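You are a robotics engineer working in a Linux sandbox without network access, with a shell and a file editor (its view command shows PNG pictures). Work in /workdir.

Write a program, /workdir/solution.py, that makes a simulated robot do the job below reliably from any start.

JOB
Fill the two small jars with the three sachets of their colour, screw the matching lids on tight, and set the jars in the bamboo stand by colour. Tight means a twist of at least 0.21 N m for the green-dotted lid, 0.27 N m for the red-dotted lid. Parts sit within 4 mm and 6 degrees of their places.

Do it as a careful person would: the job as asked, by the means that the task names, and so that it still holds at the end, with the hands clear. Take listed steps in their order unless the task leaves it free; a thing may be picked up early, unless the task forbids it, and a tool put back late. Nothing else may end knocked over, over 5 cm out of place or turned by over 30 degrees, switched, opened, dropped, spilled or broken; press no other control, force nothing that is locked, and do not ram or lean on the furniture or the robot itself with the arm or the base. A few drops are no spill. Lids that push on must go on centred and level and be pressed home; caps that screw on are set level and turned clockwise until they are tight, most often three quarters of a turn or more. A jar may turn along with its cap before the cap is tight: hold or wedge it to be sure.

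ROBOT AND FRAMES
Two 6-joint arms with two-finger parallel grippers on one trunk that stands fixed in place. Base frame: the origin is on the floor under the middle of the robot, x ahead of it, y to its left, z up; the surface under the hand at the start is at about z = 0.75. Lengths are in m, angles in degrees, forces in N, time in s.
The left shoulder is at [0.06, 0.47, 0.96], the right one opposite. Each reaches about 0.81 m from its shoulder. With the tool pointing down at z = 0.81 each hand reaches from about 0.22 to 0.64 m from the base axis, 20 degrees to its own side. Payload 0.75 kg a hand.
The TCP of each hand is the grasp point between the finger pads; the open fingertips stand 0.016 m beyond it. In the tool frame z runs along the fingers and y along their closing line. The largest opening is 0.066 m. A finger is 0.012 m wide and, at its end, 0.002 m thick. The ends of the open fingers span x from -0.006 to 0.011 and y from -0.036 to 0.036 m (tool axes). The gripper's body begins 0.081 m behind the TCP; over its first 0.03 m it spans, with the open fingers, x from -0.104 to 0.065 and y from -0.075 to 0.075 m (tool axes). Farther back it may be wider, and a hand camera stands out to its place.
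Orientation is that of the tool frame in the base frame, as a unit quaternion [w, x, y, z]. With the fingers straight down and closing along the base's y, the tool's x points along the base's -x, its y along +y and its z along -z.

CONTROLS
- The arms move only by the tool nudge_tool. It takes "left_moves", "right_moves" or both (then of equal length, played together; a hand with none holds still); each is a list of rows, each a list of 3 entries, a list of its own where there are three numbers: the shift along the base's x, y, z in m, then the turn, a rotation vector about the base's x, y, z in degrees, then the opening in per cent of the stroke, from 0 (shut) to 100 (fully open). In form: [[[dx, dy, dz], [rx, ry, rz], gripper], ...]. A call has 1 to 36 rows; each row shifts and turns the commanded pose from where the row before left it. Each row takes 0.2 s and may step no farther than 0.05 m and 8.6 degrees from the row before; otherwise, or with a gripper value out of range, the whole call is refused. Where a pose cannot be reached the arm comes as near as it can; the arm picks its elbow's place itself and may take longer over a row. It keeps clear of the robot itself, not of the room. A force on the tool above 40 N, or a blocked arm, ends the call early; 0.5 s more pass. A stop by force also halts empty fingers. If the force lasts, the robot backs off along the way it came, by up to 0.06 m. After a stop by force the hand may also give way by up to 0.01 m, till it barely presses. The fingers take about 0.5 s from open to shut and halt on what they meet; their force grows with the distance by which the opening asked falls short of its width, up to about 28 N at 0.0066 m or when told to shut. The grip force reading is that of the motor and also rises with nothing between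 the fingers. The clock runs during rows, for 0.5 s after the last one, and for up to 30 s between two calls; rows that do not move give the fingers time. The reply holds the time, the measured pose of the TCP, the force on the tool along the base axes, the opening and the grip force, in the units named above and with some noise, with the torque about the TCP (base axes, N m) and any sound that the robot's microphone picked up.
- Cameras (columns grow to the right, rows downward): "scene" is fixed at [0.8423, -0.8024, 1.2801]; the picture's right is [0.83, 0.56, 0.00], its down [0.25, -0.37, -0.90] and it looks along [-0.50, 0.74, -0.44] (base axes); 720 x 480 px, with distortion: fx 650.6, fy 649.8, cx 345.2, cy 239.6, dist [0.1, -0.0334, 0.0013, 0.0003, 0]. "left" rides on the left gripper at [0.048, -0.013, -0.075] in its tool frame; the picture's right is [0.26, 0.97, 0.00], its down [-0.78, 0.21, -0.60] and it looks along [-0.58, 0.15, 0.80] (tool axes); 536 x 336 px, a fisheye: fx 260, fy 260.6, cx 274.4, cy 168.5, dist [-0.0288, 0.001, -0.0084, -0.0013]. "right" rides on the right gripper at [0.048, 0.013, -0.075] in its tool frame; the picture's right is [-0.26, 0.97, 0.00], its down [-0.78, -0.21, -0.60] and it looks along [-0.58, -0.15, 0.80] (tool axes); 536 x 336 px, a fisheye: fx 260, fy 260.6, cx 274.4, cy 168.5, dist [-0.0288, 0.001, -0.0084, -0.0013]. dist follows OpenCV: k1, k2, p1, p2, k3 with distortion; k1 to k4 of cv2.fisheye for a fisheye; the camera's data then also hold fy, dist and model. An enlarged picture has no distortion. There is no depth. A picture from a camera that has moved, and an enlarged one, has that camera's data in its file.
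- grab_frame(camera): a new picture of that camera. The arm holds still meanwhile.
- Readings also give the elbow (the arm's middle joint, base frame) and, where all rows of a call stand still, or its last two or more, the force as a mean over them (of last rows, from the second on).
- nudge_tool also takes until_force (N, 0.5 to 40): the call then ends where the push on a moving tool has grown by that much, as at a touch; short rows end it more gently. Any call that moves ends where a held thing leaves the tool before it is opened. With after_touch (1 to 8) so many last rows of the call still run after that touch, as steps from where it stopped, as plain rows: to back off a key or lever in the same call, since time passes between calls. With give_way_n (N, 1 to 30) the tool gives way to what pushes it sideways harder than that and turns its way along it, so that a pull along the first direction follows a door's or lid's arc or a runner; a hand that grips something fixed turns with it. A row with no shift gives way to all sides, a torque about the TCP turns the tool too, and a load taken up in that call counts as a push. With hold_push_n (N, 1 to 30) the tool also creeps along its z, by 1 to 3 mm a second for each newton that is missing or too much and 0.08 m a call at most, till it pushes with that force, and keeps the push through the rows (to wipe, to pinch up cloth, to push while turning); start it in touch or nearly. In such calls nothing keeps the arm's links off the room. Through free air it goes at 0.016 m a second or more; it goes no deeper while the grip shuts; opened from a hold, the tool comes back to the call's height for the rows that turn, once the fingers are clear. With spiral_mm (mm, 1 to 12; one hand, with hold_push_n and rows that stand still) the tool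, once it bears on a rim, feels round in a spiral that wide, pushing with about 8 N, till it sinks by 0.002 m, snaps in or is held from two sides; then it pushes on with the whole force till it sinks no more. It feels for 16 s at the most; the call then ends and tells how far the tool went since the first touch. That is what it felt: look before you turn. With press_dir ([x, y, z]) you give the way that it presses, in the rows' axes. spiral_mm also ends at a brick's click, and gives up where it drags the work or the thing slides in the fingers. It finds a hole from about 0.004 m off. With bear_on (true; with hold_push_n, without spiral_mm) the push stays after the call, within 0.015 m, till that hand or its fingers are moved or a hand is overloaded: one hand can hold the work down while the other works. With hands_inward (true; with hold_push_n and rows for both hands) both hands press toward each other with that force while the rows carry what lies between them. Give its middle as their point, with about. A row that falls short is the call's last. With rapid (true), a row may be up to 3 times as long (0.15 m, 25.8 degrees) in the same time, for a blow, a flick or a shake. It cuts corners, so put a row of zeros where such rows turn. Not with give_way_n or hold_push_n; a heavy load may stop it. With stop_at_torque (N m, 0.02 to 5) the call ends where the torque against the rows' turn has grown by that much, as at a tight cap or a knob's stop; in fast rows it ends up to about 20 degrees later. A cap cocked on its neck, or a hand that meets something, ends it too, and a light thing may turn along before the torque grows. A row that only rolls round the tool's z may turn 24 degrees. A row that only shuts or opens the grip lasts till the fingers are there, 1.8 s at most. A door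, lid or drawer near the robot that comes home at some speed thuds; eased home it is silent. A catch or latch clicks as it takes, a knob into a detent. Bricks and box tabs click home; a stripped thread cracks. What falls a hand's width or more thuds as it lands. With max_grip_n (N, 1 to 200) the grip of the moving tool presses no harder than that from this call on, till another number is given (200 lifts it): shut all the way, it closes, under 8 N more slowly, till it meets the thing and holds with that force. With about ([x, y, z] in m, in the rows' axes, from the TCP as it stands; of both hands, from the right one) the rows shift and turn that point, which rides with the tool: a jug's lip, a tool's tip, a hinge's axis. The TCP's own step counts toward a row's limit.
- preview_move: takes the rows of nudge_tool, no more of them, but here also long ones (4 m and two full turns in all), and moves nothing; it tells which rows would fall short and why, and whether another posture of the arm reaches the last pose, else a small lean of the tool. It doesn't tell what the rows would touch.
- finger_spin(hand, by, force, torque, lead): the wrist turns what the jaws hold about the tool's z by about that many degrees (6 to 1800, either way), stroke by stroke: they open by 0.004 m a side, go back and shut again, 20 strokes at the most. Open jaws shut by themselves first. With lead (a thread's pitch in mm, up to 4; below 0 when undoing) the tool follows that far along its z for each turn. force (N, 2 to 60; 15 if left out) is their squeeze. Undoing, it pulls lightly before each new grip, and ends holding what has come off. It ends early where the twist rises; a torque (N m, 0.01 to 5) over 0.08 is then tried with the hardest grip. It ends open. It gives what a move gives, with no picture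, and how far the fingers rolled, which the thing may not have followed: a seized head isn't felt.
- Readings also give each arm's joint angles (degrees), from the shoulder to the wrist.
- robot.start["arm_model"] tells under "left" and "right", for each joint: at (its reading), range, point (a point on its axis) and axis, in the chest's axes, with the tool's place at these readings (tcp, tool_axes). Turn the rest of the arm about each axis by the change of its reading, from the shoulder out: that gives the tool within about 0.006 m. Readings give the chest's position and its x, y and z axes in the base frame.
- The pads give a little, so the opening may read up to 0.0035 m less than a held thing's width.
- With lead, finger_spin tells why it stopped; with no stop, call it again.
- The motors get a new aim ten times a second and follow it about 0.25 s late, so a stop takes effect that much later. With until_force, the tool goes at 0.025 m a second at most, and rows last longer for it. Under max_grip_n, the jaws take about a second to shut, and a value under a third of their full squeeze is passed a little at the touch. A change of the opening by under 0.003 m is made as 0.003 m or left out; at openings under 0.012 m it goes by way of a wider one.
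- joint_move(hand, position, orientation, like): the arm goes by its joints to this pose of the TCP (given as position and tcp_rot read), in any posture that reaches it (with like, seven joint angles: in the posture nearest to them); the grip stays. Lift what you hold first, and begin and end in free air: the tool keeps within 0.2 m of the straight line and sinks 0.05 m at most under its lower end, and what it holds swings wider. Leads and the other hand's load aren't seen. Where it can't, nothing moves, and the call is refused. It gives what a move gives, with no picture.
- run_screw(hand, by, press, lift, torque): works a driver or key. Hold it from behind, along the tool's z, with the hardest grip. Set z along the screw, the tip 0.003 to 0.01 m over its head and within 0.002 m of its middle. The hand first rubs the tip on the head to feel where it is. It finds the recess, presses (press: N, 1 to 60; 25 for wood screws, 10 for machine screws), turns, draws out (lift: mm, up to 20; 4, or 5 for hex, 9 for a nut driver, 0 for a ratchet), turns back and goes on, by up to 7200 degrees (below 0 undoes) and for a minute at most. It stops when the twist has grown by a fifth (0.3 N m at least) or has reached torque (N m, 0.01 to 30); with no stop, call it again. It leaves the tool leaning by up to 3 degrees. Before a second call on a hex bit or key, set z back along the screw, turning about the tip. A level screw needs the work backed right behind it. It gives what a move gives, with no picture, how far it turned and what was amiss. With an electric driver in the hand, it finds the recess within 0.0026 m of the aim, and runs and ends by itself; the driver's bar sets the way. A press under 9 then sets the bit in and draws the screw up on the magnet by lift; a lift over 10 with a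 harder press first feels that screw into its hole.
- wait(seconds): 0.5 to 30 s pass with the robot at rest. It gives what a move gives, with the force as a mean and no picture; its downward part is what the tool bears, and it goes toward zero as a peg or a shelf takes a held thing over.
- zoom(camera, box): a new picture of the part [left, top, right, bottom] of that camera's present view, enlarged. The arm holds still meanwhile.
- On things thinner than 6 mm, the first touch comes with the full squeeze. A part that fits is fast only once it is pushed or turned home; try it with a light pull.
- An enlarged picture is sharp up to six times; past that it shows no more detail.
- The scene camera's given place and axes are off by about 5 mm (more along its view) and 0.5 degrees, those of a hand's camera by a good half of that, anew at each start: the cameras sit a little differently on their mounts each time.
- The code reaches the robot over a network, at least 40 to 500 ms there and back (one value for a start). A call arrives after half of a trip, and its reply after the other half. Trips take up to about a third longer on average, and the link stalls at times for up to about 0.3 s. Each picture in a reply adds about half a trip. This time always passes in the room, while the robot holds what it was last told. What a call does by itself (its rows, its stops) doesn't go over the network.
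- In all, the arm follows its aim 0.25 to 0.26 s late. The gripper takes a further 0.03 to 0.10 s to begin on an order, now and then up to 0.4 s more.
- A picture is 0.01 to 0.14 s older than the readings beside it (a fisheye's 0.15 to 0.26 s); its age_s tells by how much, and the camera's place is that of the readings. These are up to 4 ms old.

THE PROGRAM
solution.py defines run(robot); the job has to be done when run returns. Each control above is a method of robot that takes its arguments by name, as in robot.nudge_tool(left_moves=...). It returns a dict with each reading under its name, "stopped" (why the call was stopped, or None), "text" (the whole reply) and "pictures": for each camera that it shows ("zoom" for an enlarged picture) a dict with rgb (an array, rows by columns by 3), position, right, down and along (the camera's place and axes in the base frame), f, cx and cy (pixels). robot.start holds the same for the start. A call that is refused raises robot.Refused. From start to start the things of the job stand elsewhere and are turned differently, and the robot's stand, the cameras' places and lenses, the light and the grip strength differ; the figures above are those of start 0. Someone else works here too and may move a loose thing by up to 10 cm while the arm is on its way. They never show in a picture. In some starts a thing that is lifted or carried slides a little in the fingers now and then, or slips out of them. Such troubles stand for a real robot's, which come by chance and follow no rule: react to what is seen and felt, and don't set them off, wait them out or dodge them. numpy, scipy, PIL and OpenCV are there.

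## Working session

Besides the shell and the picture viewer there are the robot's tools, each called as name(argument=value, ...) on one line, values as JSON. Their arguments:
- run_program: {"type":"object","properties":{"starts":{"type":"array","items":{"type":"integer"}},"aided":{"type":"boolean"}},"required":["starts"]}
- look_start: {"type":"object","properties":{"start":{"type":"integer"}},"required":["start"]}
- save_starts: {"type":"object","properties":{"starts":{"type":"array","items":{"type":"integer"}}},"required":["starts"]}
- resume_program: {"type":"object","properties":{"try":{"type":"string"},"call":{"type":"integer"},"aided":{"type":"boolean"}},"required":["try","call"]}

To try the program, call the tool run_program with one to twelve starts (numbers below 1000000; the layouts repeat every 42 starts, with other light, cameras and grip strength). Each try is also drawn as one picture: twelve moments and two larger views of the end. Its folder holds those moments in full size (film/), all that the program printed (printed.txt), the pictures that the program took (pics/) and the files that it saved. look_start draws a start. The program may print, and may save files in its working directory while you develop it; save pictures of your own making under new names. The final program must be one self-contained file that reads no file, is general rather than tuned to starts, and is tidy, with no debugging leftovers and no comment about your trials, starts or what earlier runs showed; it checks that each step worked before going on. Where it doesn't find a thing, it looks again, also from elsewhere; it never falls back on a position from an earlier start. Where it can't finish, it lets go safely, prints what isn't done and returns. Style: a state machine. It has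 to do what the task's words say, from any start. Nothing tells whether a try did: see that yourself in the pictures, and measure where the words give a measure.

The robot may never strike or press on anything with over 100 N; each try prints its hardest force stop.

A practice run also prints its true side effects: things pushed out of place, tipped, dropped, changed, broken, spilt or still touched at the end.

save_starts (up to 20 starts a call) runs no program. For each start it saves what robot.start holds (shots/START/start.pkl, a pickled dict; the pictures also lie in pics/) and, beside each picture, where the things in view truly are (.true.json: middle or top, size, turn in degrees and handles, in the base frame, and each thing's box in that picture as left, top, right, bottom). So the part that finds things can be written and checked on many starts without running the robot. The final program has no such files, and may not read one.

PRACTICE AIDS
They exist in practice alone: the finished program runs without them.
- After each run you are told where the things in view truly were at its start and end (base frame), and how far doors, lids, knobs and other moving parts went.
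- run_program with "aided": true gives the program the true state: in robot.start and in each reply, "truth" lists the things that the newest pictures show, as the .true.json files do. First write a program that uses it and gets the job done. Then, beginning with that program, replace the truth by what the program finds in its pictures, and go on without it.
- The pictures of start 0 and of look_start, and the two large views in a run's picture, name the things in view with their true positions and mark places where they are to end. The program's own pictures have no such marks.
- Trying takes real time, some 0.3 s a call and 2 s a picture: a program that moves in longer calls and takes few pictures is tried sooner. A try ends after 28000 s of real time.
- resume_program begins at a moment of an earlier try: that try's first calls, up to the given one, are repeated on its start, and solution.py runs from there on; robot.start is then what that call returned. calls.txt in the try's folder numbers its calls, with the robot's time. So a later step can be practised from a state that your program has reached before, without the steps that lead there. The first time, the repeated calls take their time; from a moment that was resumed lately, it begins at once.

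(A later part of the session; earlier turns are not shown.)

View /workdir/tmp/m1.png

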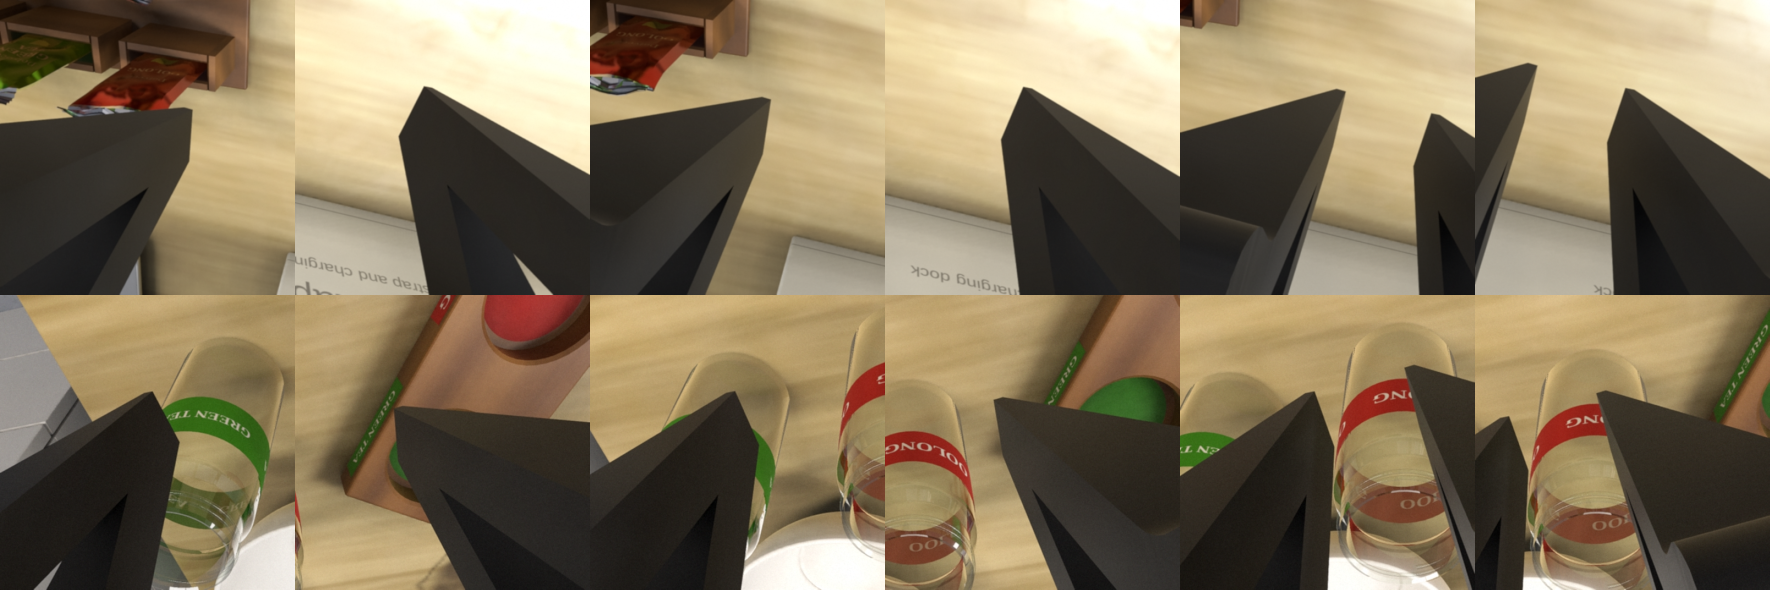

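View /workdir/tmp/m2.png

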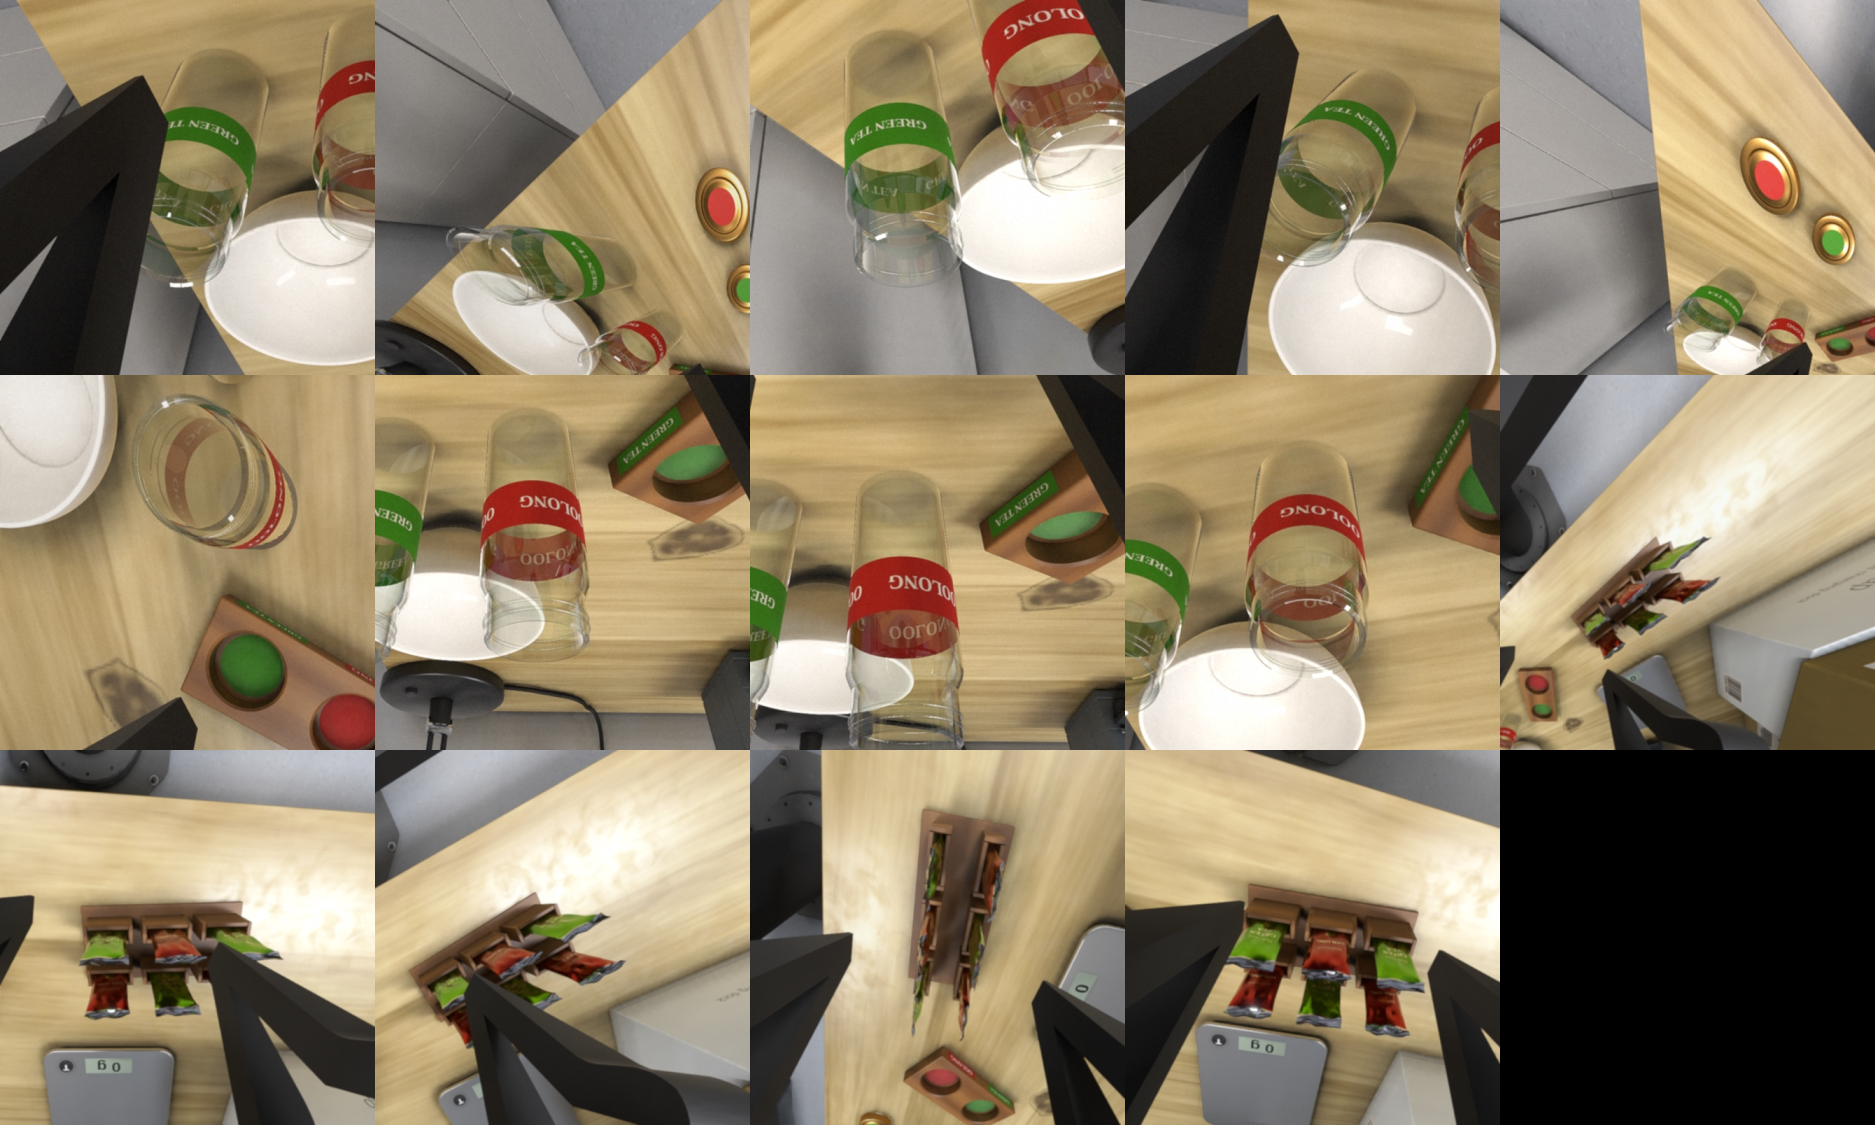

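```bash
cd /workdir && ls && cat build.sh && cat src/00_base.py src/10_picture.py
```

```text
__pycache__
an1.py
an2.py
an3.py
an4.py
an5.py
an6.py
body.py
build.sh
devdata.py
devlib.py
geo.py
lib.py
pics
runs
shots
solution.py
src
start0
tmp
tools_montage.py
#!/bin/bash
cat src/[0-9]*.py "$@" > solution.py; cat src/[0-9]*.py > lib.py; python3 -m py_compile solution.py
"""Fill two jars with tea sachets, screw their lids on and set them in the stand."""
import cv2
import numpy as np
from scipy.optimize import least_squares

DEG = np.pi / 180
MM = 0.001
X, Y, Z = np.eye(3)
COLOURS = ("green", "red")

TABLE = 0.75
JAR_RADIUS, JAR_HEIGHT = 0.029, 0.134
BAND_LOW, BAND_HIGH = 0.060, 0.096
LID_RADIUS, LID_HEIGHT, DOT_RADIUS, DOT_HEIGHT = 0.030, 0.016, 0.015, 0.0155
STAND_SIZE, WELL_OFFSET = (0.176, 0.084, 0.024), 0.047
FELT_RADIUS, FELT_HEIGHT, LIP_RADIUS, LIP_HEIGHT = 0.026, 0.0065, 0.0305, 0.023
STROKE = 0.066


class Trouble(Exception):
    """A step did not work out."""


# ---------------------------------------------------------------- geometry

def unit(v):
    return v / np.maximum(np.linalg.norm(v, axis=-1, keepdims=True), 1e-12)


def rot(vector):
    return cv2.Rodrigues(np.asarray(vector, float))[0]


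def rotvec(matrix):
    skew = np.array([matrix[2, 1] - matrix[1, 2], matrix[0, 2] - matrix[2, 0], matrix[1, 0] - matrix[0, 1]]) / 2
    angle = np.arctan2(np.linalg.norm(skew), (np.trace(matrix) - 1) / 2)
    return unit(skew) * angle if angle < 3 else cv2.Rodrigues(np.ascontiguousarray(matrix))[0].ravel()


def frame(position=(0, 0, 0), axes=np.eye(3)):
    pose = np.eye(4)
    pose[:3, :3], pose[:3, 3] = axes, position
    return pose


def twist(six):
    return frame(six[:3], rot(six[3:]))


def inverse(pose):
    return frame(-pose[:3, :3].T @ pose[:3, 3], pose[:3, :3].T)


def apply(pose, points):
    return np.asarray(points) @ pose[:3, :3].T + pose[:3, 3]


def shifted(pose, shift):
    return frame(pose[:3, 3] + shift, pose[:3, :3])


def difference(to, start):
    """Shift and turn, along the base axes, that lead from one pose to another."""
    return np.r_[to[:3, 3] - start[:3, 3], rotvec(to[:3, :3] @ start[:3, :3].T)]


def between(start, to, share):
    step = difference(to, start) * share
    return frame(start[:3, 3] + step[:3], rot(step[3:]) @ start[:3, :3])


def wrap(angle, period=2 * np.pi):
    return (angle + period / 2) % period - period / 2


def heading(vector):
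    return np.arctan2(vector[1], vector[0])


def level(angle):
    return np.array([np.cos(angle), np.sin(angle), 0])


def tilt(pose):
    return np.arccos(np.clip(pose[2, 2], -1, 1))


def on_table(xy, yaw=0.0):
    return frame((xy[0], xy[1], TABLE), rot(Z * yaw))


def tool_axes(yaw, pitch=0.0, roll=0.0):
    """Fingers down and the camera facing yaw, then swung up that way by pitch and rolled."""
    return rot(Z * yaw) @ rot(-Y * pitch) @ np.diag([-1.0, 1, -1]) @ rot(Z * roll)


def ring(count):
    angles = (np.arange(count) + 0.5) * 2 * np.pi / count
    return np.stack([np.cos(angles), np.sin(angles), np.zeros(count)], 1)


# ---------------------------------------------------------------- pictures

class Picture:
    """An image with its lens and with the camera's pose in the base frame."""

    def __init__(self, data):
        self.rgb = np.asarray(data["rgb"], np.float32)
        self.size = np.array(self.rgb.shape[1::-1])
        self.focal = np.array([data["f"], data.get("fy", data["f"])])
        self.centre = np.array([data["cx"], data["cy"]])
        self.model, self.dist = data.get("model"), data.get("dist")
        u, _, v = np.linalg.svd(np.array([data["right"], data["down"], data["along"]], float).T)
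        self.pose = frame(data["position"], u @ v)
        self.joints = None
        self._maps = {}

    @property
    def eye(self):
        return self.pose[:3, 3]

    def _stretch(self, radius):
        k, square = self.dist, radius ** 2
        if self.model == "fisheye":
            return 1 + square * (k[0] + square * (k[1] + square * (k[2] + square * k[3])))
        return 1 + square * (k[0] + square * (k[1] + square * k[4])) if self.model else 1

    def pixels(self, points):
        local = (np.asarray(points) - self.eye) @ self.pose[:3, :3]
        aside = np.hypot(local[..., 0], local[..., 1]) + 1e-12
        angle = np.minimum(np.arctan2(aside, local[..., 2]), 1.4 if self.model != "radial" else 0.9)
        radius = angle if self.model == "fisheye" else np.tan(angle)
        return local[..., :2] * (radius * self._stretch(radius) / aside)[..., None] * self.focal + self.centre

    def rays(self, pixels):
        plane = (np.asarray(pixels, float) - self.centre) / self.focal
        radius = seen = np.linalg.norm(plane, axis=-1) + 1e-12
        for _ in range(8):
            radius = seen / self._stretch(radius)
        angle = radius if self.model == "fisheye" else np.arctan(radius)
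        local = np.concatenate([plane * (np.sin(angle) / seen)[..., None], np.cos(angle)[..., None]], -1)
        return local @ self.pose[:3, :3].T

    def on_plane(self, pixels, height):
        rays = self.rays(pixels)
        return self.eye + rays * ((height - self.eye[2]) / np.minimum(rays[..., 2], -0.02))[..., None]

    def contains(self, pixels, margin=1):
        return np.all((pixels >= margin) & (pixels <= self.size - 1 - margin), axis=-1)

    def map(self, kind):
        """How much each pixel looks like a kind of surface, from 0 to 1."""
        if kind not in self._maps:
            red, green, blue = np.moveaxis(np.log(cv2.GaussianBlur(self.rgb, (0, 0), 0.9) + 10), -1, 0)
            if kind == "red":
                value = (red - green - np.maximum(green - blue, 0) - 0.1) / 0.5
            elif kind == "green":
                value = (np.minimum(green - red, green - blue) - 0.03) / 0.3
            else:
                value = (np.log(105) - np.maximum(red, np.maximum(green, blue))) / 0.5
            self._maps[kind] = np.clip(value, 0, 1).astype(np.float32)
        return self._maps[kind]

    def sample(self, kind, pixels):
        image = self.rgb if kind == "rgb" else self.map(kind)
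        flat = np.asarray(pixels, np.float32).reshape(-1, 2)
        grid = np.resize(flat, (-(-len(flat) // 512), 512, 2))
        values = cv2.remap(image, grid, None, cv2.INTER_LINEAR)
        return values.reshape((-1,) + image.shape[2:])[:len(flat)].reshape(np.shape(pixels)[:-1] + image.shape[2:])

    def blobs(self, kind, least=12):
        """Middles of the patches of one kind of surface, the largest first."""
        _, _, stats, middles = cv2.connectedComponentsWithStats((self.map(kind) > 0.5).astype(np.uint8))
        areas = stats[1:, cv2.CC_STAT_AREA]
        return [middles[1 + i] for i in np.argsort(-areas) if areas[i] >= least]
```

```bash
cd /workdir && cat src/20_shapes.py src/30_arm.py src/dev.py devdata.py
```

```text
# ---------------------------------------------------------------- outlines of things
# An outline is made for an eye given in the thing's own frame, whose origin is the middle of its foot.
# It lists (kind of surface, points on that surface's visible edge, directions leading off the surface).

def lid_outline(colour):
    def outline(eye):
        return [(colour, ring(72) * DOT_RADIUS + Z * DOT_HEIGHT, ring(72))]
    return outline


def jar_outline(colour):
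    def outline(eye):
        facing = heading(eye)
        half = np.arccos(min(1, JAR_RADIUS / max(np.hypot(*eye[:2]), 1e-6)))
        arc = np.array([level(facing + a) for a in np.linspace(-0.9, 0.9, 40) * half]) * JAR_RADIUS
        points, outward = [arc + Z * BAND_LOW, arc + Z * BAND_HIGH], [np.tile(-Z, (40, 1)), np.tile(Z, (40, 1))]
        heights = np.linspace(BAND_LOW + 3 * MM, BAND_HIGH - 3 * MM, 12)
        for side in (level(facing - half), level(facing + half)):
            points.append(side * JAR_RADIUS + np.outer(heights, Z))
            outward.append(np.tile(side, (12, 1)))
        return [(colour, np.concatenate(points), np.concatenate(outward))]
    return outline


def well_centre(colour):
    return X * (WELL_OFFSET if colour == "red" else -WELL_OFFSET)


def stand_outline(eye):
    parts = []
    for colour in COLOURS:
        centre, points, outward = well_centre(colour), [], []
        circles = ((FELT_RADIUS, FELT_HEIGHT), (LIP_RADIUS, LIP_HEIGHT))
        for (radius, height), (other_radius, other_height) in (circles, circles[::-1]):
            edge = centre + ring(60) * radius + Z * height
            crossing = eye + (edge - eye) * (other_height - eye[2]) / (height - eye[2])
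            seen = np.linalg.norm((crossing - centre)[:, :2], axis=1) < other_radius - MM
            points.append(edge[seen])
            outward.append(ring(60)[seen])
        parts.append((colour, np.concatenate(points), np.concatenate(outward)))
    return parts


def match(picture, outline, pose, reach, step=2 * MM):
    """Slide an outline over the table round a pose; give the best pose and its score from 0 to 1."""
    line = np.arange(-reach, reach + step / 2, step)
    shifts = np.stack(np.meshgrid(line, line, [0.0]), -1).reshape(-1, 1, 3)
    scores = []
    for kind, points, outward in outline(apply(inverse(pose), picture.eye)):
        if len(points):
            inside, outside = (
                picture.sample(kind, picture.pixels(apply(pose, (points + outward * gap)[::2]) + shifts))
                for gap in (-1.5 * step, 1.5 * step))
            scores.append(inside - outside)
    if not scores:
        return pose, 0.0
    scores = np.concatenate(scores, 1).mean(1)
    return shifted(pose, shifts[scores.argmax(), 0]), float(scores.max())


def find_edges(picture, kind, pixels, normals, reach):
    """Where a surface ends along each normal, to a fraction of a pixel, and whether it plainly does."""
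    steps = np.arange(-reach - 3, reach + 4.0)
    profile = picture.sample(kind, pixels[:, None] + normals[:, None] * steps[:, None])
    drop = profile[:, :-6] + profile[:, 1:-5] + profile[:, 2:-4] - profile[:, 4:-2] - profile[:, 5:-1] - profile[:, 6:]
    best = (drop * (1 - 0.3 * (steps[3:-3] / reach) ** 2)).argmax(1)
    found = pixels + normals * steps[3:-3][best, None]
    fine = np.linspace(-4, 4, 17)
    colours = picture.sample("rgb", found[:, None] + normals[:, None] * fine[:, None])
    near, far = colours[:, :3].mean(1), colours[:, -3:].mean(1)
    share = np.einsum("ijk,ik->ij", colours - far[:, None], near - far) / (np.sum((near - far) ** 2, 1)[:, None] + 1)
    found += normals * (np.clip(share, 0, 1).sum(1) * 0.5 - 4.25)[:, None]
    return found, (drop.max(1) > 0.75) & picture.contains(found, 4)


class Sighting:
    """A thing's pose fitted to its edges in one picture."""

    def __init__(self, picture, outline, pose, spread=(0.02,) * 3 + (0.1,) * 3, reaches=(10, 5, 3)):
        self.picture, self.pose, self.cover = picture, pose, 0.0
        prior = 1 / np.asarray(spread)
        for reach in reaches:
            points, found, normals, total = self._edges(outline, reach)
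            if len(points) < 12:
                self.cover = 0.0
                return
            start = self.pose

            def misses(step):
                return np.sum((picture.pixels(apply(start @ twist(step), points)) - found) * normals, 1)

            step, scale = np.zeros(6), max(reach / 5, 0.5)
            for turn in range(8):
                miss = misses(step)
                slopes = np.stack([(misses(step + d) - miss) / 1e-5 for d in np.eye(6) * 1e-5], 1)
                weights = 1 / (1 + (miss / (scale * max(1, 4 - turn))) ** 2) / scale ** 2
                drift = inverse(pose) @ start @ twist(step)
                self.information = slopes.T @ (slopes * weights[:, None]) + np.diag(prior ** 2)
                pull = slopes.T @ (miss * weights) + prior ** 2 * np.r_[drift[:3, 3], rotvec(drift[:3, :3])]
                step -= np.linalg.solve(self.information, pull)
            self.pose = start @ twist(step)
            self.cover = np.sum(np.abs(misses(step)) < 1.2) / total
        self.in_camera = inverse(picture.pose) @ self.pose

    def _edges(self, outline, reach):
        picture, rows, total = self.picture, [], 0
        for kind, points, outward in outline(apply(inverse(self.pose), picture.eye)):
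            if len(points) < 3:
                continue
            pixels = picture.pixels(apply(self.pose, points))
            away = picture.pixels(apply(self.pose, points + outward * MM)) - pixels
            ahead, behind = np.roll(pixels, -1, 0) - pixels, pixels - np.roll(pixels, 1, 0)
            lengths = np.linalg.norm([ahead, behind], axis=2)
            along = np.where((lengths[0] < lengths[1])[:, None], ahead, behind)
            along = np.where((lengths.max(0) < 1.3 * lengths.min(0))[:, None], ahead + behind, along)
            normals = unit(along[:, ::-1] * [1, -1])
            normals *= np.sign(np.sum(normals * away, 1))[:, None]
            found, plain = find_edges(picture, kind, pixels, normals, reach)
            rows.append(np.concatenate([points, found, normals], 1)[plain])
            total += len(points)
        rows = np.concatenate(rows) if rows else np.zeros((0, 7))
        return rows[:, :3], rows[:, 3:5], rows[:, 5:], total


# ---------------------------------------------------------------- arms

class Arm:
    """One arm with its camera. Poses are true ones: the readings corrected by the calibration."""

    LOW = np.array([-170, -100, 10, -170, -100, -170]) * DEG
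    HIGH = np.array([170, 68, 170, 170, 122, 170]) * DEG
    SLACK = np.array([0.2, 1.05, 0.53, 0.3, 0.33, 0.08]) * DEG

    def __init__(self, robot, side):
        self.robot, self.side = robot, side
        self.reading = robot.start
        model = robot.start["arm_model"][side]
        points = np.array(model["point"])
        chest = np.array(robot.start["chest position"])
        self.shoulder = chest + points[1]
        self.upper = np.linalg.norm(points[3] - points[1])
        self.fore = np.linalg.norm(points[5] - points[3])
        self.hand = np.linalg.norm(model["tcp"] - points[5])
        self.crank = np.arccos((points[3] - points[1])[2] / self.upper) - model["at"][1] * DEG
        self.signs = np.array([1, 1, 1, 1, 1, 1] if side == "right" else [-1, 1, 1, -1, 1, -1])
        self.lens = Picture(robot.start["pictures"][side])
        self.mount = inverse(frame(chest + model["tcp"], np.array(model["tool_axes"]).T)) @ self.lens.pose
        self.calibration = np.zeros(15)
        self.grip = 100.0
        self._take(robot.start)
        self.command = self.forward(self.joints)
        self.lag = np.stack([np.zeros(6), self.SLACK], 1)
        self.lag_doubt = np.array([np.diag([0.5 * DEG, 0.25 * w + 0.05 * DEG]) ** 2 for w in self.SLACK])

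    # -- kinematics

    def links(self, q):
        """Elbow, wrist and tool pose at these joint angles."""
        waist = rot(Z * q[0])
        elbow = self.shoulder + waist @ rot(Y * (q[1] + self.crank)) @ Z * self.upper
        forearm = waist @ rot(Y * (q[1] + q[2] - np.pi / 2))
        wrist = elbow + forearm[:, 0] * self.fore
        hand = forearm @ rot(X * q[3]) @ rot(Y * q[4]) @ rot(X * q[5])
        return elbow, wrist, frame(wrist + hand[:, 0] * self.hand, hand @ rot(Y * np.pi / 2))

    def forward(self, q):
        return self.links(q)[2]

    def solve(self, pose, near=None):
        """Joint angles for a tool pose, stretched toward it if it is too far."""
        to_wrist = pose[:3, 3] - pose[:3, 2] * self.hand - self.shoulder
        span = min(np.linalg.norm(to_wrist), self.upper + self.fore - 1e-6)
        lift = np.arccos(np.clip((self.upper ** 2 + span ** 2 - self.fore ** 2) / (2 * self.upper * span), -1, 1))
        bend = np.arccos(np.clip((span ** 2 - self.upper ** 2 - self.fore ** 2) / (2 * self.upper * self.fore), -1, 1))
        q = np.zeros(6)
        q[0] = heading(to_wrist)
        q[1] = np.arctan2(np.hypot(*to_wrist[:2]), to_wrist[2]) - lift - self.crank
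        q[2] = bend + self.crank
        m = (rot(Z * q[0]) @ rot(Y * (q[1] + q[2] - np.pi / 2))).T @ pose[:3, :3] @ rot(-Y * np.pi / 2)
        q[3:] = np.arctan2(m[1, 0], -m[2, 0]), np.arccos(np.clip(m[0, 0], -1, 1)), np.arctan2(m[0, 1], m[0, 2])
        if abs(wrap(q[3] - (0 if near is None else near[3]))) > np.pi / 2:
            q[3:] = wrap(q[3] + np.pi), -q[4], wrap(q[5] + np.pi)
        return q if near is None else near + wrap(q - near)

    def joint_errors(self, q, calibration=None):
        """Offsets of the joints, and their sag under the arm's own weight."""
        c = self.calibration if calibration is None else calibration
        upper, fore, hand = np.sin(q[1] + self.crank), np.sin(q[1] + q[2]), np.sin(q[1] + q[2] + q[4])
        return c[:6] + np.array([0, c[12] * (upper + 0.5 * fore + 0.1 * hand), c[13] * (fore + 0.2 * hand), 0,
                                 c[14] * hand, 0])

    def true_tool(self, q, calibration=None):
        return self.forward(q + self.joint_errors(q, calibration))

    def true_mount(self, calibration=None):
        c = self.calibration if calibration is None else calibration
        return self.mount @ twist(c[6:12])

    def joints_for(self, pose, near=None):
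        q = self.solve(pose, near)
        return q - self.joint_errors(q - self.joint_errors(q))

    def reaches(self, pose, spare=0.008):
        span = np.linalg.norm(pose[:3, 3] - pose[:3, 2] * self.hand - self.shoulder)
        q = self.joints_for(pose)
        return span < self.upper + self.fore - spare and np.all((q > self.LOW) & (q < self.HIGH))

    def bearing(self, point):
        return heading(point[:2] - self.shoulder[:2])

    @property
    def pose(self):
        return self.true_tool(self.joints)

    @property
    def opening(self):
        return self.reading[self.side + "_opening"]

    @property
    def force(self):
        return np.array(self.reading[self.side + "_force"])

    # -- motion

    def _take(self, reply):
        self.reading = reply
        w, *v = unit(np.array(reply[self.side + "_tcp_rot"]))
        pose = frame(reply[self.side + "_position"], rot(unit(np.array(v)) * 2 * np.arctan2(np.linalg.norm(v), w)))
        angles = np.delete(reply[self.side + "_joint angles"], 2) * DEG * self.signs
        self.joints = self.solve(pose, angles) if abs(angles[4]) > 10 * DEG and angles[2] > 25 * DEG else angles

    def call(self, control, **arguments):
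        self._take(getattr(self.robot, control)(**arguments))
        return self.reading

    def _learn_lag(self, before, ways):
        """Follow how far each joint trails its command: a bias, and friction against its way."""
        moved = self.joints - before
        seen = self.solve(self.command, self.joints) - self.joints
        for j in range(6):
            self.lag_doubt[j, 0, 0] += (0.03 * DEG) ** 2 + (0.01 * np.linalg.norm(moved)) ** 2
            if ways[j] and ways[j] * moved[j] > 0.15 * DEG:
                h = np.array([1, ways[j]])
                gain = self.lag_doubt[j] @ h / (h @ self.lag_doubt[j] @ h + (0.1 * DEG) ** 2)
                self.lag[j] += gain * (seen[j] - h @ self.lag[j])
                self.lag_doubt[j] -= np.outer(gain, h @ self.lag_doubt[j])
            else:
                bias, slack = self.lag[j]
                self.lag[j, 0] = np.clip(bias, seen[j] - slack - 0.1 * DEG, seen[j] + slack + 0.1 * DEG)

    def follow(self, path, **options):
        """Lead the tool through a list of poses, one a row, making up for the joints' lag."""
        before = q = self.joints
        aim, ways, poses = self.solve(self.command, q), np.zeros(6), []
        for pose in path:
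            goal = self.joints_for(pose, q)
            moving = np.abs(goal - q) > 0.06 * DEG
            ways = np.where(moving, np.sign(goal - q), ways)
            q = np.where(moving, goal, q)
            aim = np.where(moving, q + self.lag[:, 0] + ways * self.lag[:, 1], aim)
            poses.append(self.forward(aim))
        stop = self.send(poses, **options)
        if not stop:
            self._learn_lag(before, ways)
        return stop

    def send(self, poses, **options):
        """Command poses as they are. Tells why the arm was stopped, if it was."""
        rows = []
        for pose in poses:
            step = difference(pose, self.command)
            count = int(max(np.linalg.norm(step[:3]) / 0.049, np.linalg.norm(step[3:]) / (8.5 * DEG))) + 1
            rows += [[(step[:3] / count).tolist(), (step[3:] / count / DEG).tolist(), self.grip]] * count
            self.command = pose
        for first in range(0, len(rows), 36):
            reply = self.call("nudge_tool", **{self.side + "_moves": rows[first:first + 36]}, **options)
            if reply["stopped"]:
                self.resume()
                return reply["stopped"]
        return None

    def resume(self):
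        """After a stop the command starts anew from about where the tool is."""
        self.command = self.forward(self.joints)
        self.lag[:, 0] = 0
        self.lag_doubt[:, 0, 0] += (0.5 * DEG) ** 2

    def line(self, start, goal, speed):
        step = difference(goal, start)
        count = int(max(np.linalg.norm(step[:3]) / (0.2 * speed), np.linalg.norm(step[3:]) / (7 * DEG)) * 1.3) + 1
        shares = np.arange(1, count + 1) / count
        shares = shares - 0.3 * np.sin(2 * np.pi * shares) / (2 * np.pi)
        return [between(start, goal, share) for share in shares]

    def move(self, *goals, speed=0.18, within=None, **options):
        """Go through the goals in straight lines; with within, trim the last till it is met that nearly."""
        path, start = [], self.pose
        for goal in goals:
            path += self.line(start, goal, speed)
            start = goal
        stop = self.follow(path, **options)
        for _ in range(5 if within else 0):
            miss = difference(start, self.pose)
            if stop or max(np.linalg.norm(miss[:3]), np.linalg.norm(miss[3:]) * 0.1) < within:
                break
            stop = self.follow([start] * 2, **options)
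        return stop

    def set_grip(self, width, force=None):
        self.grip = float(np.clip(100 * width / STROKE, 0, 100))
        return self.send([self.command] * 3, **({"max_grip_n": force} if force else {}))

    # -- camera

    def _picture(self, data):
        picture = Picture(data)
        picture.joints = self.solve(picture.pose @ inverse(self.mount), self.joints)
        picture.pose = self.true_tool(picture.joints) @ self.true_mount()
        return picture

    def look(self):
        return self._picture(self.robot.grab_frame(camera=self.side)["pictures"][self.side])

    def zoom(self, point, radius):
        """An enlarged picture of a ball round a point, as far as the camera has it in view."""
        self.lens.pose = self.pose @ self.true_mount()
        middle = self.lens.pixels(point)
        half = np.clip(self.lens.focal[0] * radius / np.linalg.norm(point - self.lens.eye), 40, 150)
        middle = np.clip(middle, half, self.lens.size - half)
        box = np.clip(np.r_[middle - half, middle + half], 0, np.tile(self.lens.size, 2))
        return self._picture(self.robot.zoom(camera=self.side, box=box.tolist())["pictures"]["zoom"])


# ---- development only
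import pickle, sys, traceback
np.set_printoptions(suppress=True, linewidth=200, precision=2)
class Tap:
    def __init__(s, robot):
        s._r = robot; s.start = robot.start; s.Refused = robot.Refused; s.log = []; s.npic = 3
    def __getattr__(s, name):
        f = getattr(s._r, name)
        def g(**k):
            r = f(**k)
            s.log.append((name, k, {a: ({c: {x: y for x, y in p.items() if x != 'rgb'} for c, p in b.items()} if a == 'pictures' else b) for a, b in r.items()}))
            return r
        return g
    def save(s):
        pickle.dump(s.log, open('log.pkl', 'wb'))
        pickle.dump({k: v for k, v in s.start.items()}, open('start.pkl', 'wb'))
def dev_run(robot, body):
    import contextlib
    tap = Tap(robot)
    with open('out.txt', 'w') as f, contextlib.redirect_stdout(f):
        try: body(tap)
        except BaseException: traceback.print_exc(file=f); print(traceback.format_exc()[-300:], file=sys.stderr)
        finally: tap.save()
def truth(robot, name): return [t for t in robot.start['truth'] if name in t['name']]
def show(arm, goal, tag=''):
    d = difference(arm.pose, goal); r = arm.reading
    print(tag, arm.side, 't', r['time_s'], 'n', len(arm.robot.log), 'miss', d[:3] * 1000, d[3:] / DEG, 'F', r[arm.side + '_force'], 'T', r[arm.side + '_wrist_torque'], 'open', arm.opening, r[arm.side + '_grasp_force'], r['stopped'] or '')
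from lib import *
import pickle,glob,json
np.set_printoptions(suppress=True,linewidth=220,precision=2)
class Rb: pass
def load(run):
    """arms and list of (call index, camera, data dict with path)"""
    r=Rb(); r.start=pickle.load(open(run+'/start.pkl','rb')); log=pickle.load(open(run+'/log.pkl','rb'))
    files=sorted(glob.glob(run+'/pics/*.png'),key=lambda f:int(f.split('/')[-1].split('_')[0]))[3:]; pics={}; fi=0; last=r.start
    for i,(n,k,rep) in enumerate(log):
        if 'left_position' in rep: last=rep
        for c,p in (rep.get('pictures') or {}).items():
            pics[i+1]=(k.get('camera'),dict(p,path=files[fi]),last); fi+=1
    return {h:Arm(r,h) for h in('left','right')},pics,log,r.start
def pic(arms,entry):
    cam,d,last=entry; d=dict(d,rgb=cv2.imread(d['path'])[...,::-1])
    if cam=='scene': return Picture(d)
    a=arms[cam]; a._take(last); return a._picture(d)
def draw(p,outline,pose,im=None,col=(255,0,255)):
    im=np.ascontiguousarray(p.rgb[...,::-1].astype(np.uint8)) if im is None else im
    for k,pts,o in outline(apply(inverse(pose),p.eye)):
        if len(pts):
            for u in p.pixels(apply(pose,pts)): cv2.circle(im,(int(u[0]*16),int(u[1]*16)),20,col,-1,cv2.LINE_AA,4)
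    return im
```

View /workdir/start0/pics/000_scene.png

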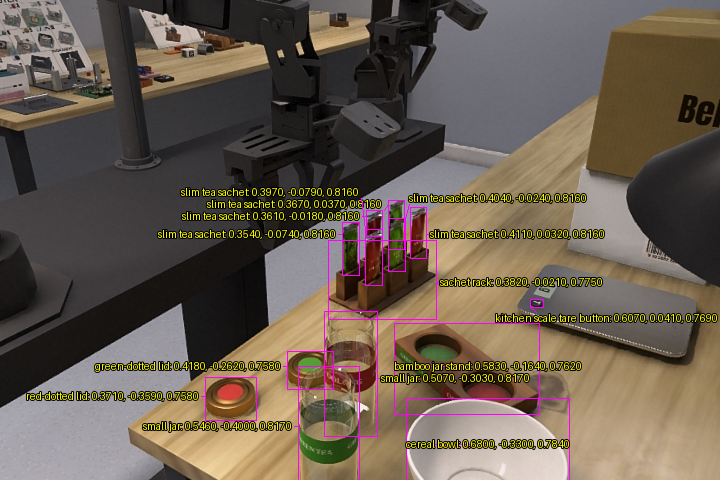

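```bash
cd /workdir && cat body.py && cat shots/0/pics/000_scene.true.json | head -c 3500; ls runs
```

```text
def body(robot):
    L,R=Arm(robot,'left'),Arm(robot,'right')
    lids=[np.array(t['centre']) for t in truth(robot,'lid')]
    jars=[np.array(t['centre']) for t in truth(robot,'small jar')]
    st=truth(robot,'stand')[0]; sc=np.array(st['centre']); rack=np.array(truth(robot,'rack')[0]['centre'])
    marks=[]
    def shoot(a,things):
        a.lens.pose=a.pose@a.true_mount()
        for n,P,rad in things:
            if a.lens.contains(a.lens.pixels(P),15):
                p=a.zoom(P,rad); marks.append((a.side,n,P,p.joints,len(robot.log)))
    th=[('lid',lids[0],0.05),('lid',lids[1],0.05),('stand',sc,0.11),('jar',jars[0],0.09),('jar',jars[1],0.09)]
    for a,x,y in((L,0.36,0.3),(R,0.38,-0.25)):
        g=frame((x,y,1.0),tool_axes(0)); a.move(g,within=MM); show(a,g)
        for w in (0.066,0.04,0.014,0.066):
            a.set_grip(w)
            for s in(-1,1):
                p=a.zoom(apply(a.pose,[0.002,s*a.opening/2,0.008]),0.02); marks.append((a.side,'finger',(s,a.opening),p.joints,len(robot.log)))
    mid=(lids[0]+lids[1]+sc)/3
    for (dx,dy,z,yaw,pitch) in [(-0.02,0,1.0,0,0),(-0.06,0,0.96,80,0),(-0.06,0,0.96,-30,0),(0.0,-0.05,0.98,20,-20),(-0.07,0,0.98,50,15),(0.05,0.05,1.0,100,-10),(0.08,0.08,0.96,60,20),(-0.07,-0.03,0.90,10,0),(-0.07,-0.03,0.86,10,0),(-0.02,0,1.0,0,0)]:
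        g=frame((mid[0]+dx,mid[1]+dy,z),tool_axes(yaw*DEG,pitch*DEG))
        if not R.reaches(g): continue
        R.move(g); show(R,g,'first'); R.move(g,within=0.7*MM); show(R,g,'trim '); shoot(R,th)
    R.move(frame((0.3,-0.4,1.05),tool_axes(0)))
    th=[('stand',sc,0.11),('rack',rack+Z*0.04,0.13),('jar',jars[1],0.09)]
    for (x,y,z,yaw,pitch) in [(0.35,0.05,1.0,-50,0),(0.35,0.05,1.0,-90,0),(0.33,0.1,0.98,-10,-10),(0.3,0.05,1.0,-40,-15),(0.38,0.2,1.0,-90,0),(0.38,0.0,0.98,-60,20),(0.3,0.14,0.98,0,0)]:
        g=frame((x,y,z),tool_axes(yaw*DEG,pitch*DEG))
        if not L.reaches(g): continue
        L.move(g); show(L,g,'first'); L.move(g,within=0.7*MM); show(L,g,'trim '); shoot(L,th)
    print(L.lag/DEG,R.lag/DEG)
    pickle.dump(marks,open('marks.pkl','wb'))
def run(robot): dev_run(robot,body)
{"time_s": 0.0, "things": [{"name": "bamboo jar stand", "centre": [0.583, -0.164, 0.762], "size": [0.176, 0.084, 0.024], "yaw": -24.0, "tilt": 0, "foot_top_z": [0.75, 0.774], "box": [394, 323, 539, 414]}, {"name": "small jar", "centre": [0.546, -0.4, 0.817], "size": [0.058, 0.058, 0.134], "yaw": -121.0, "tilt": 0, "foot_top_z": [0.75, 0.884], "box": [298, 366, 359, 489]}, {"name": "slim tea sachet", "centre": [0.367, 0.037, 0.816], "size": [0.036, 0.12, 0.007], "yaw": -97.0, "tilt": 90, "foot_top_z": [0.756, 0.876], "box": [388, 200, 404, 249]}, {"name": "slim tea sachet", "centre": [0.354, -0.074, 0.816], "size": [0.036, 0.12, 0.007], "yaw": -97.0, "tilt": 90, "foot_top_z": [0.756, 0.876], "box": [342, 222, 359, 275]}, {"name": "slim tea sachet", "centre": [0.404, -0.024, 0.816], "size": [0.036, 0.12, 0.007], "yaw": -97.0, "tilt": 90, "foot_top_z": [0.756, 0.876], "box": [388, 218, 405, 271]}, {"name": "small jar", "centre": [0.507, -0.303, 0.817], "size": [0.058, 0.058, 0.134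], "yaw": 137.0, "tilt": 0, "foot_top_z": [0.75, 0.884], "box": [324, 311, 377, 436]}, {"name": "slim tea sachet", "centre": [0.361, -0.018, 0.816], "size": [0.036, 0.12, 0.007], "yaw": -97.0, "tilt": 90, "foot_top_z": [0.756, 0.876], "box": [366, 210, 382, 236]}, {"name": "slim tea sachet", "centre": [0.411, 0.032, 0.816], "size": [0.036, 0.12, 0.007], "yaw": -97.0, "tilt": 90, "foot_top_z": [0.756, 0.876], "box": [410, 207, 426, 258]}, {"name": "slim tea sachet", "centre": [0.397, -0.079, 0.816], "size": [0.036, 0.12, 0.007], "yaw": -97.0, "tilt": 90, "foot_top_z": [0.756, 0.876], "box": [365, 229, 382, 285]}, {"name": "green-dotted lid", "centre": [0.418, -0.262, 0.758], "size": [0.06, 0.06, 0.016], "yaw": -85.0, "tilt": 0, "foot_top_z": [0.75, 0.766], "box": [287, 351, 333, 389]}, {"name": "red-dotted lid", "centre": [0.371, -0.359, 0.758], "size": [0.06, 0.06, 0.016], "yaw": -94.0, "tilt": 0, "foot_top_z": [0.75, 0.766], "box": [205, 377, 256, 420]}, {"name": "sachet rack", "centre": [0.382, -0.021, 0.775], "size": [0.172, 0.084, 0.05], "yaw": -97.0, "tilt": 0, "foot_top_z": [0.75, 0.8], "box": [328, 240, 436, 319]}, {"name": "cereal bowl", "centre": [0.68, -0.33, 0.784], "size": [0.15, 0.148, 0.068], "yaw": -90.0, "tilt": 0, "foot_top_z": [0.75, 0.818], "box": [406, 398, 569, 492]}, {"name": "kitchen scale tare button", "centre": [0.607, 0.041, 0.769], "handles": [[0.607, 0.041, 0.771]], "moves": "slides", "axis": [0.0, 0.0, -1.0], "now": -0.0, "shut_open": [0.0, 0.002], "box": [530, 299, 543, 307]}]}003_start0
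004_start11
004_start2
004_start4
005_start2
006_start12
006_start2
006_start21
006_start34
```

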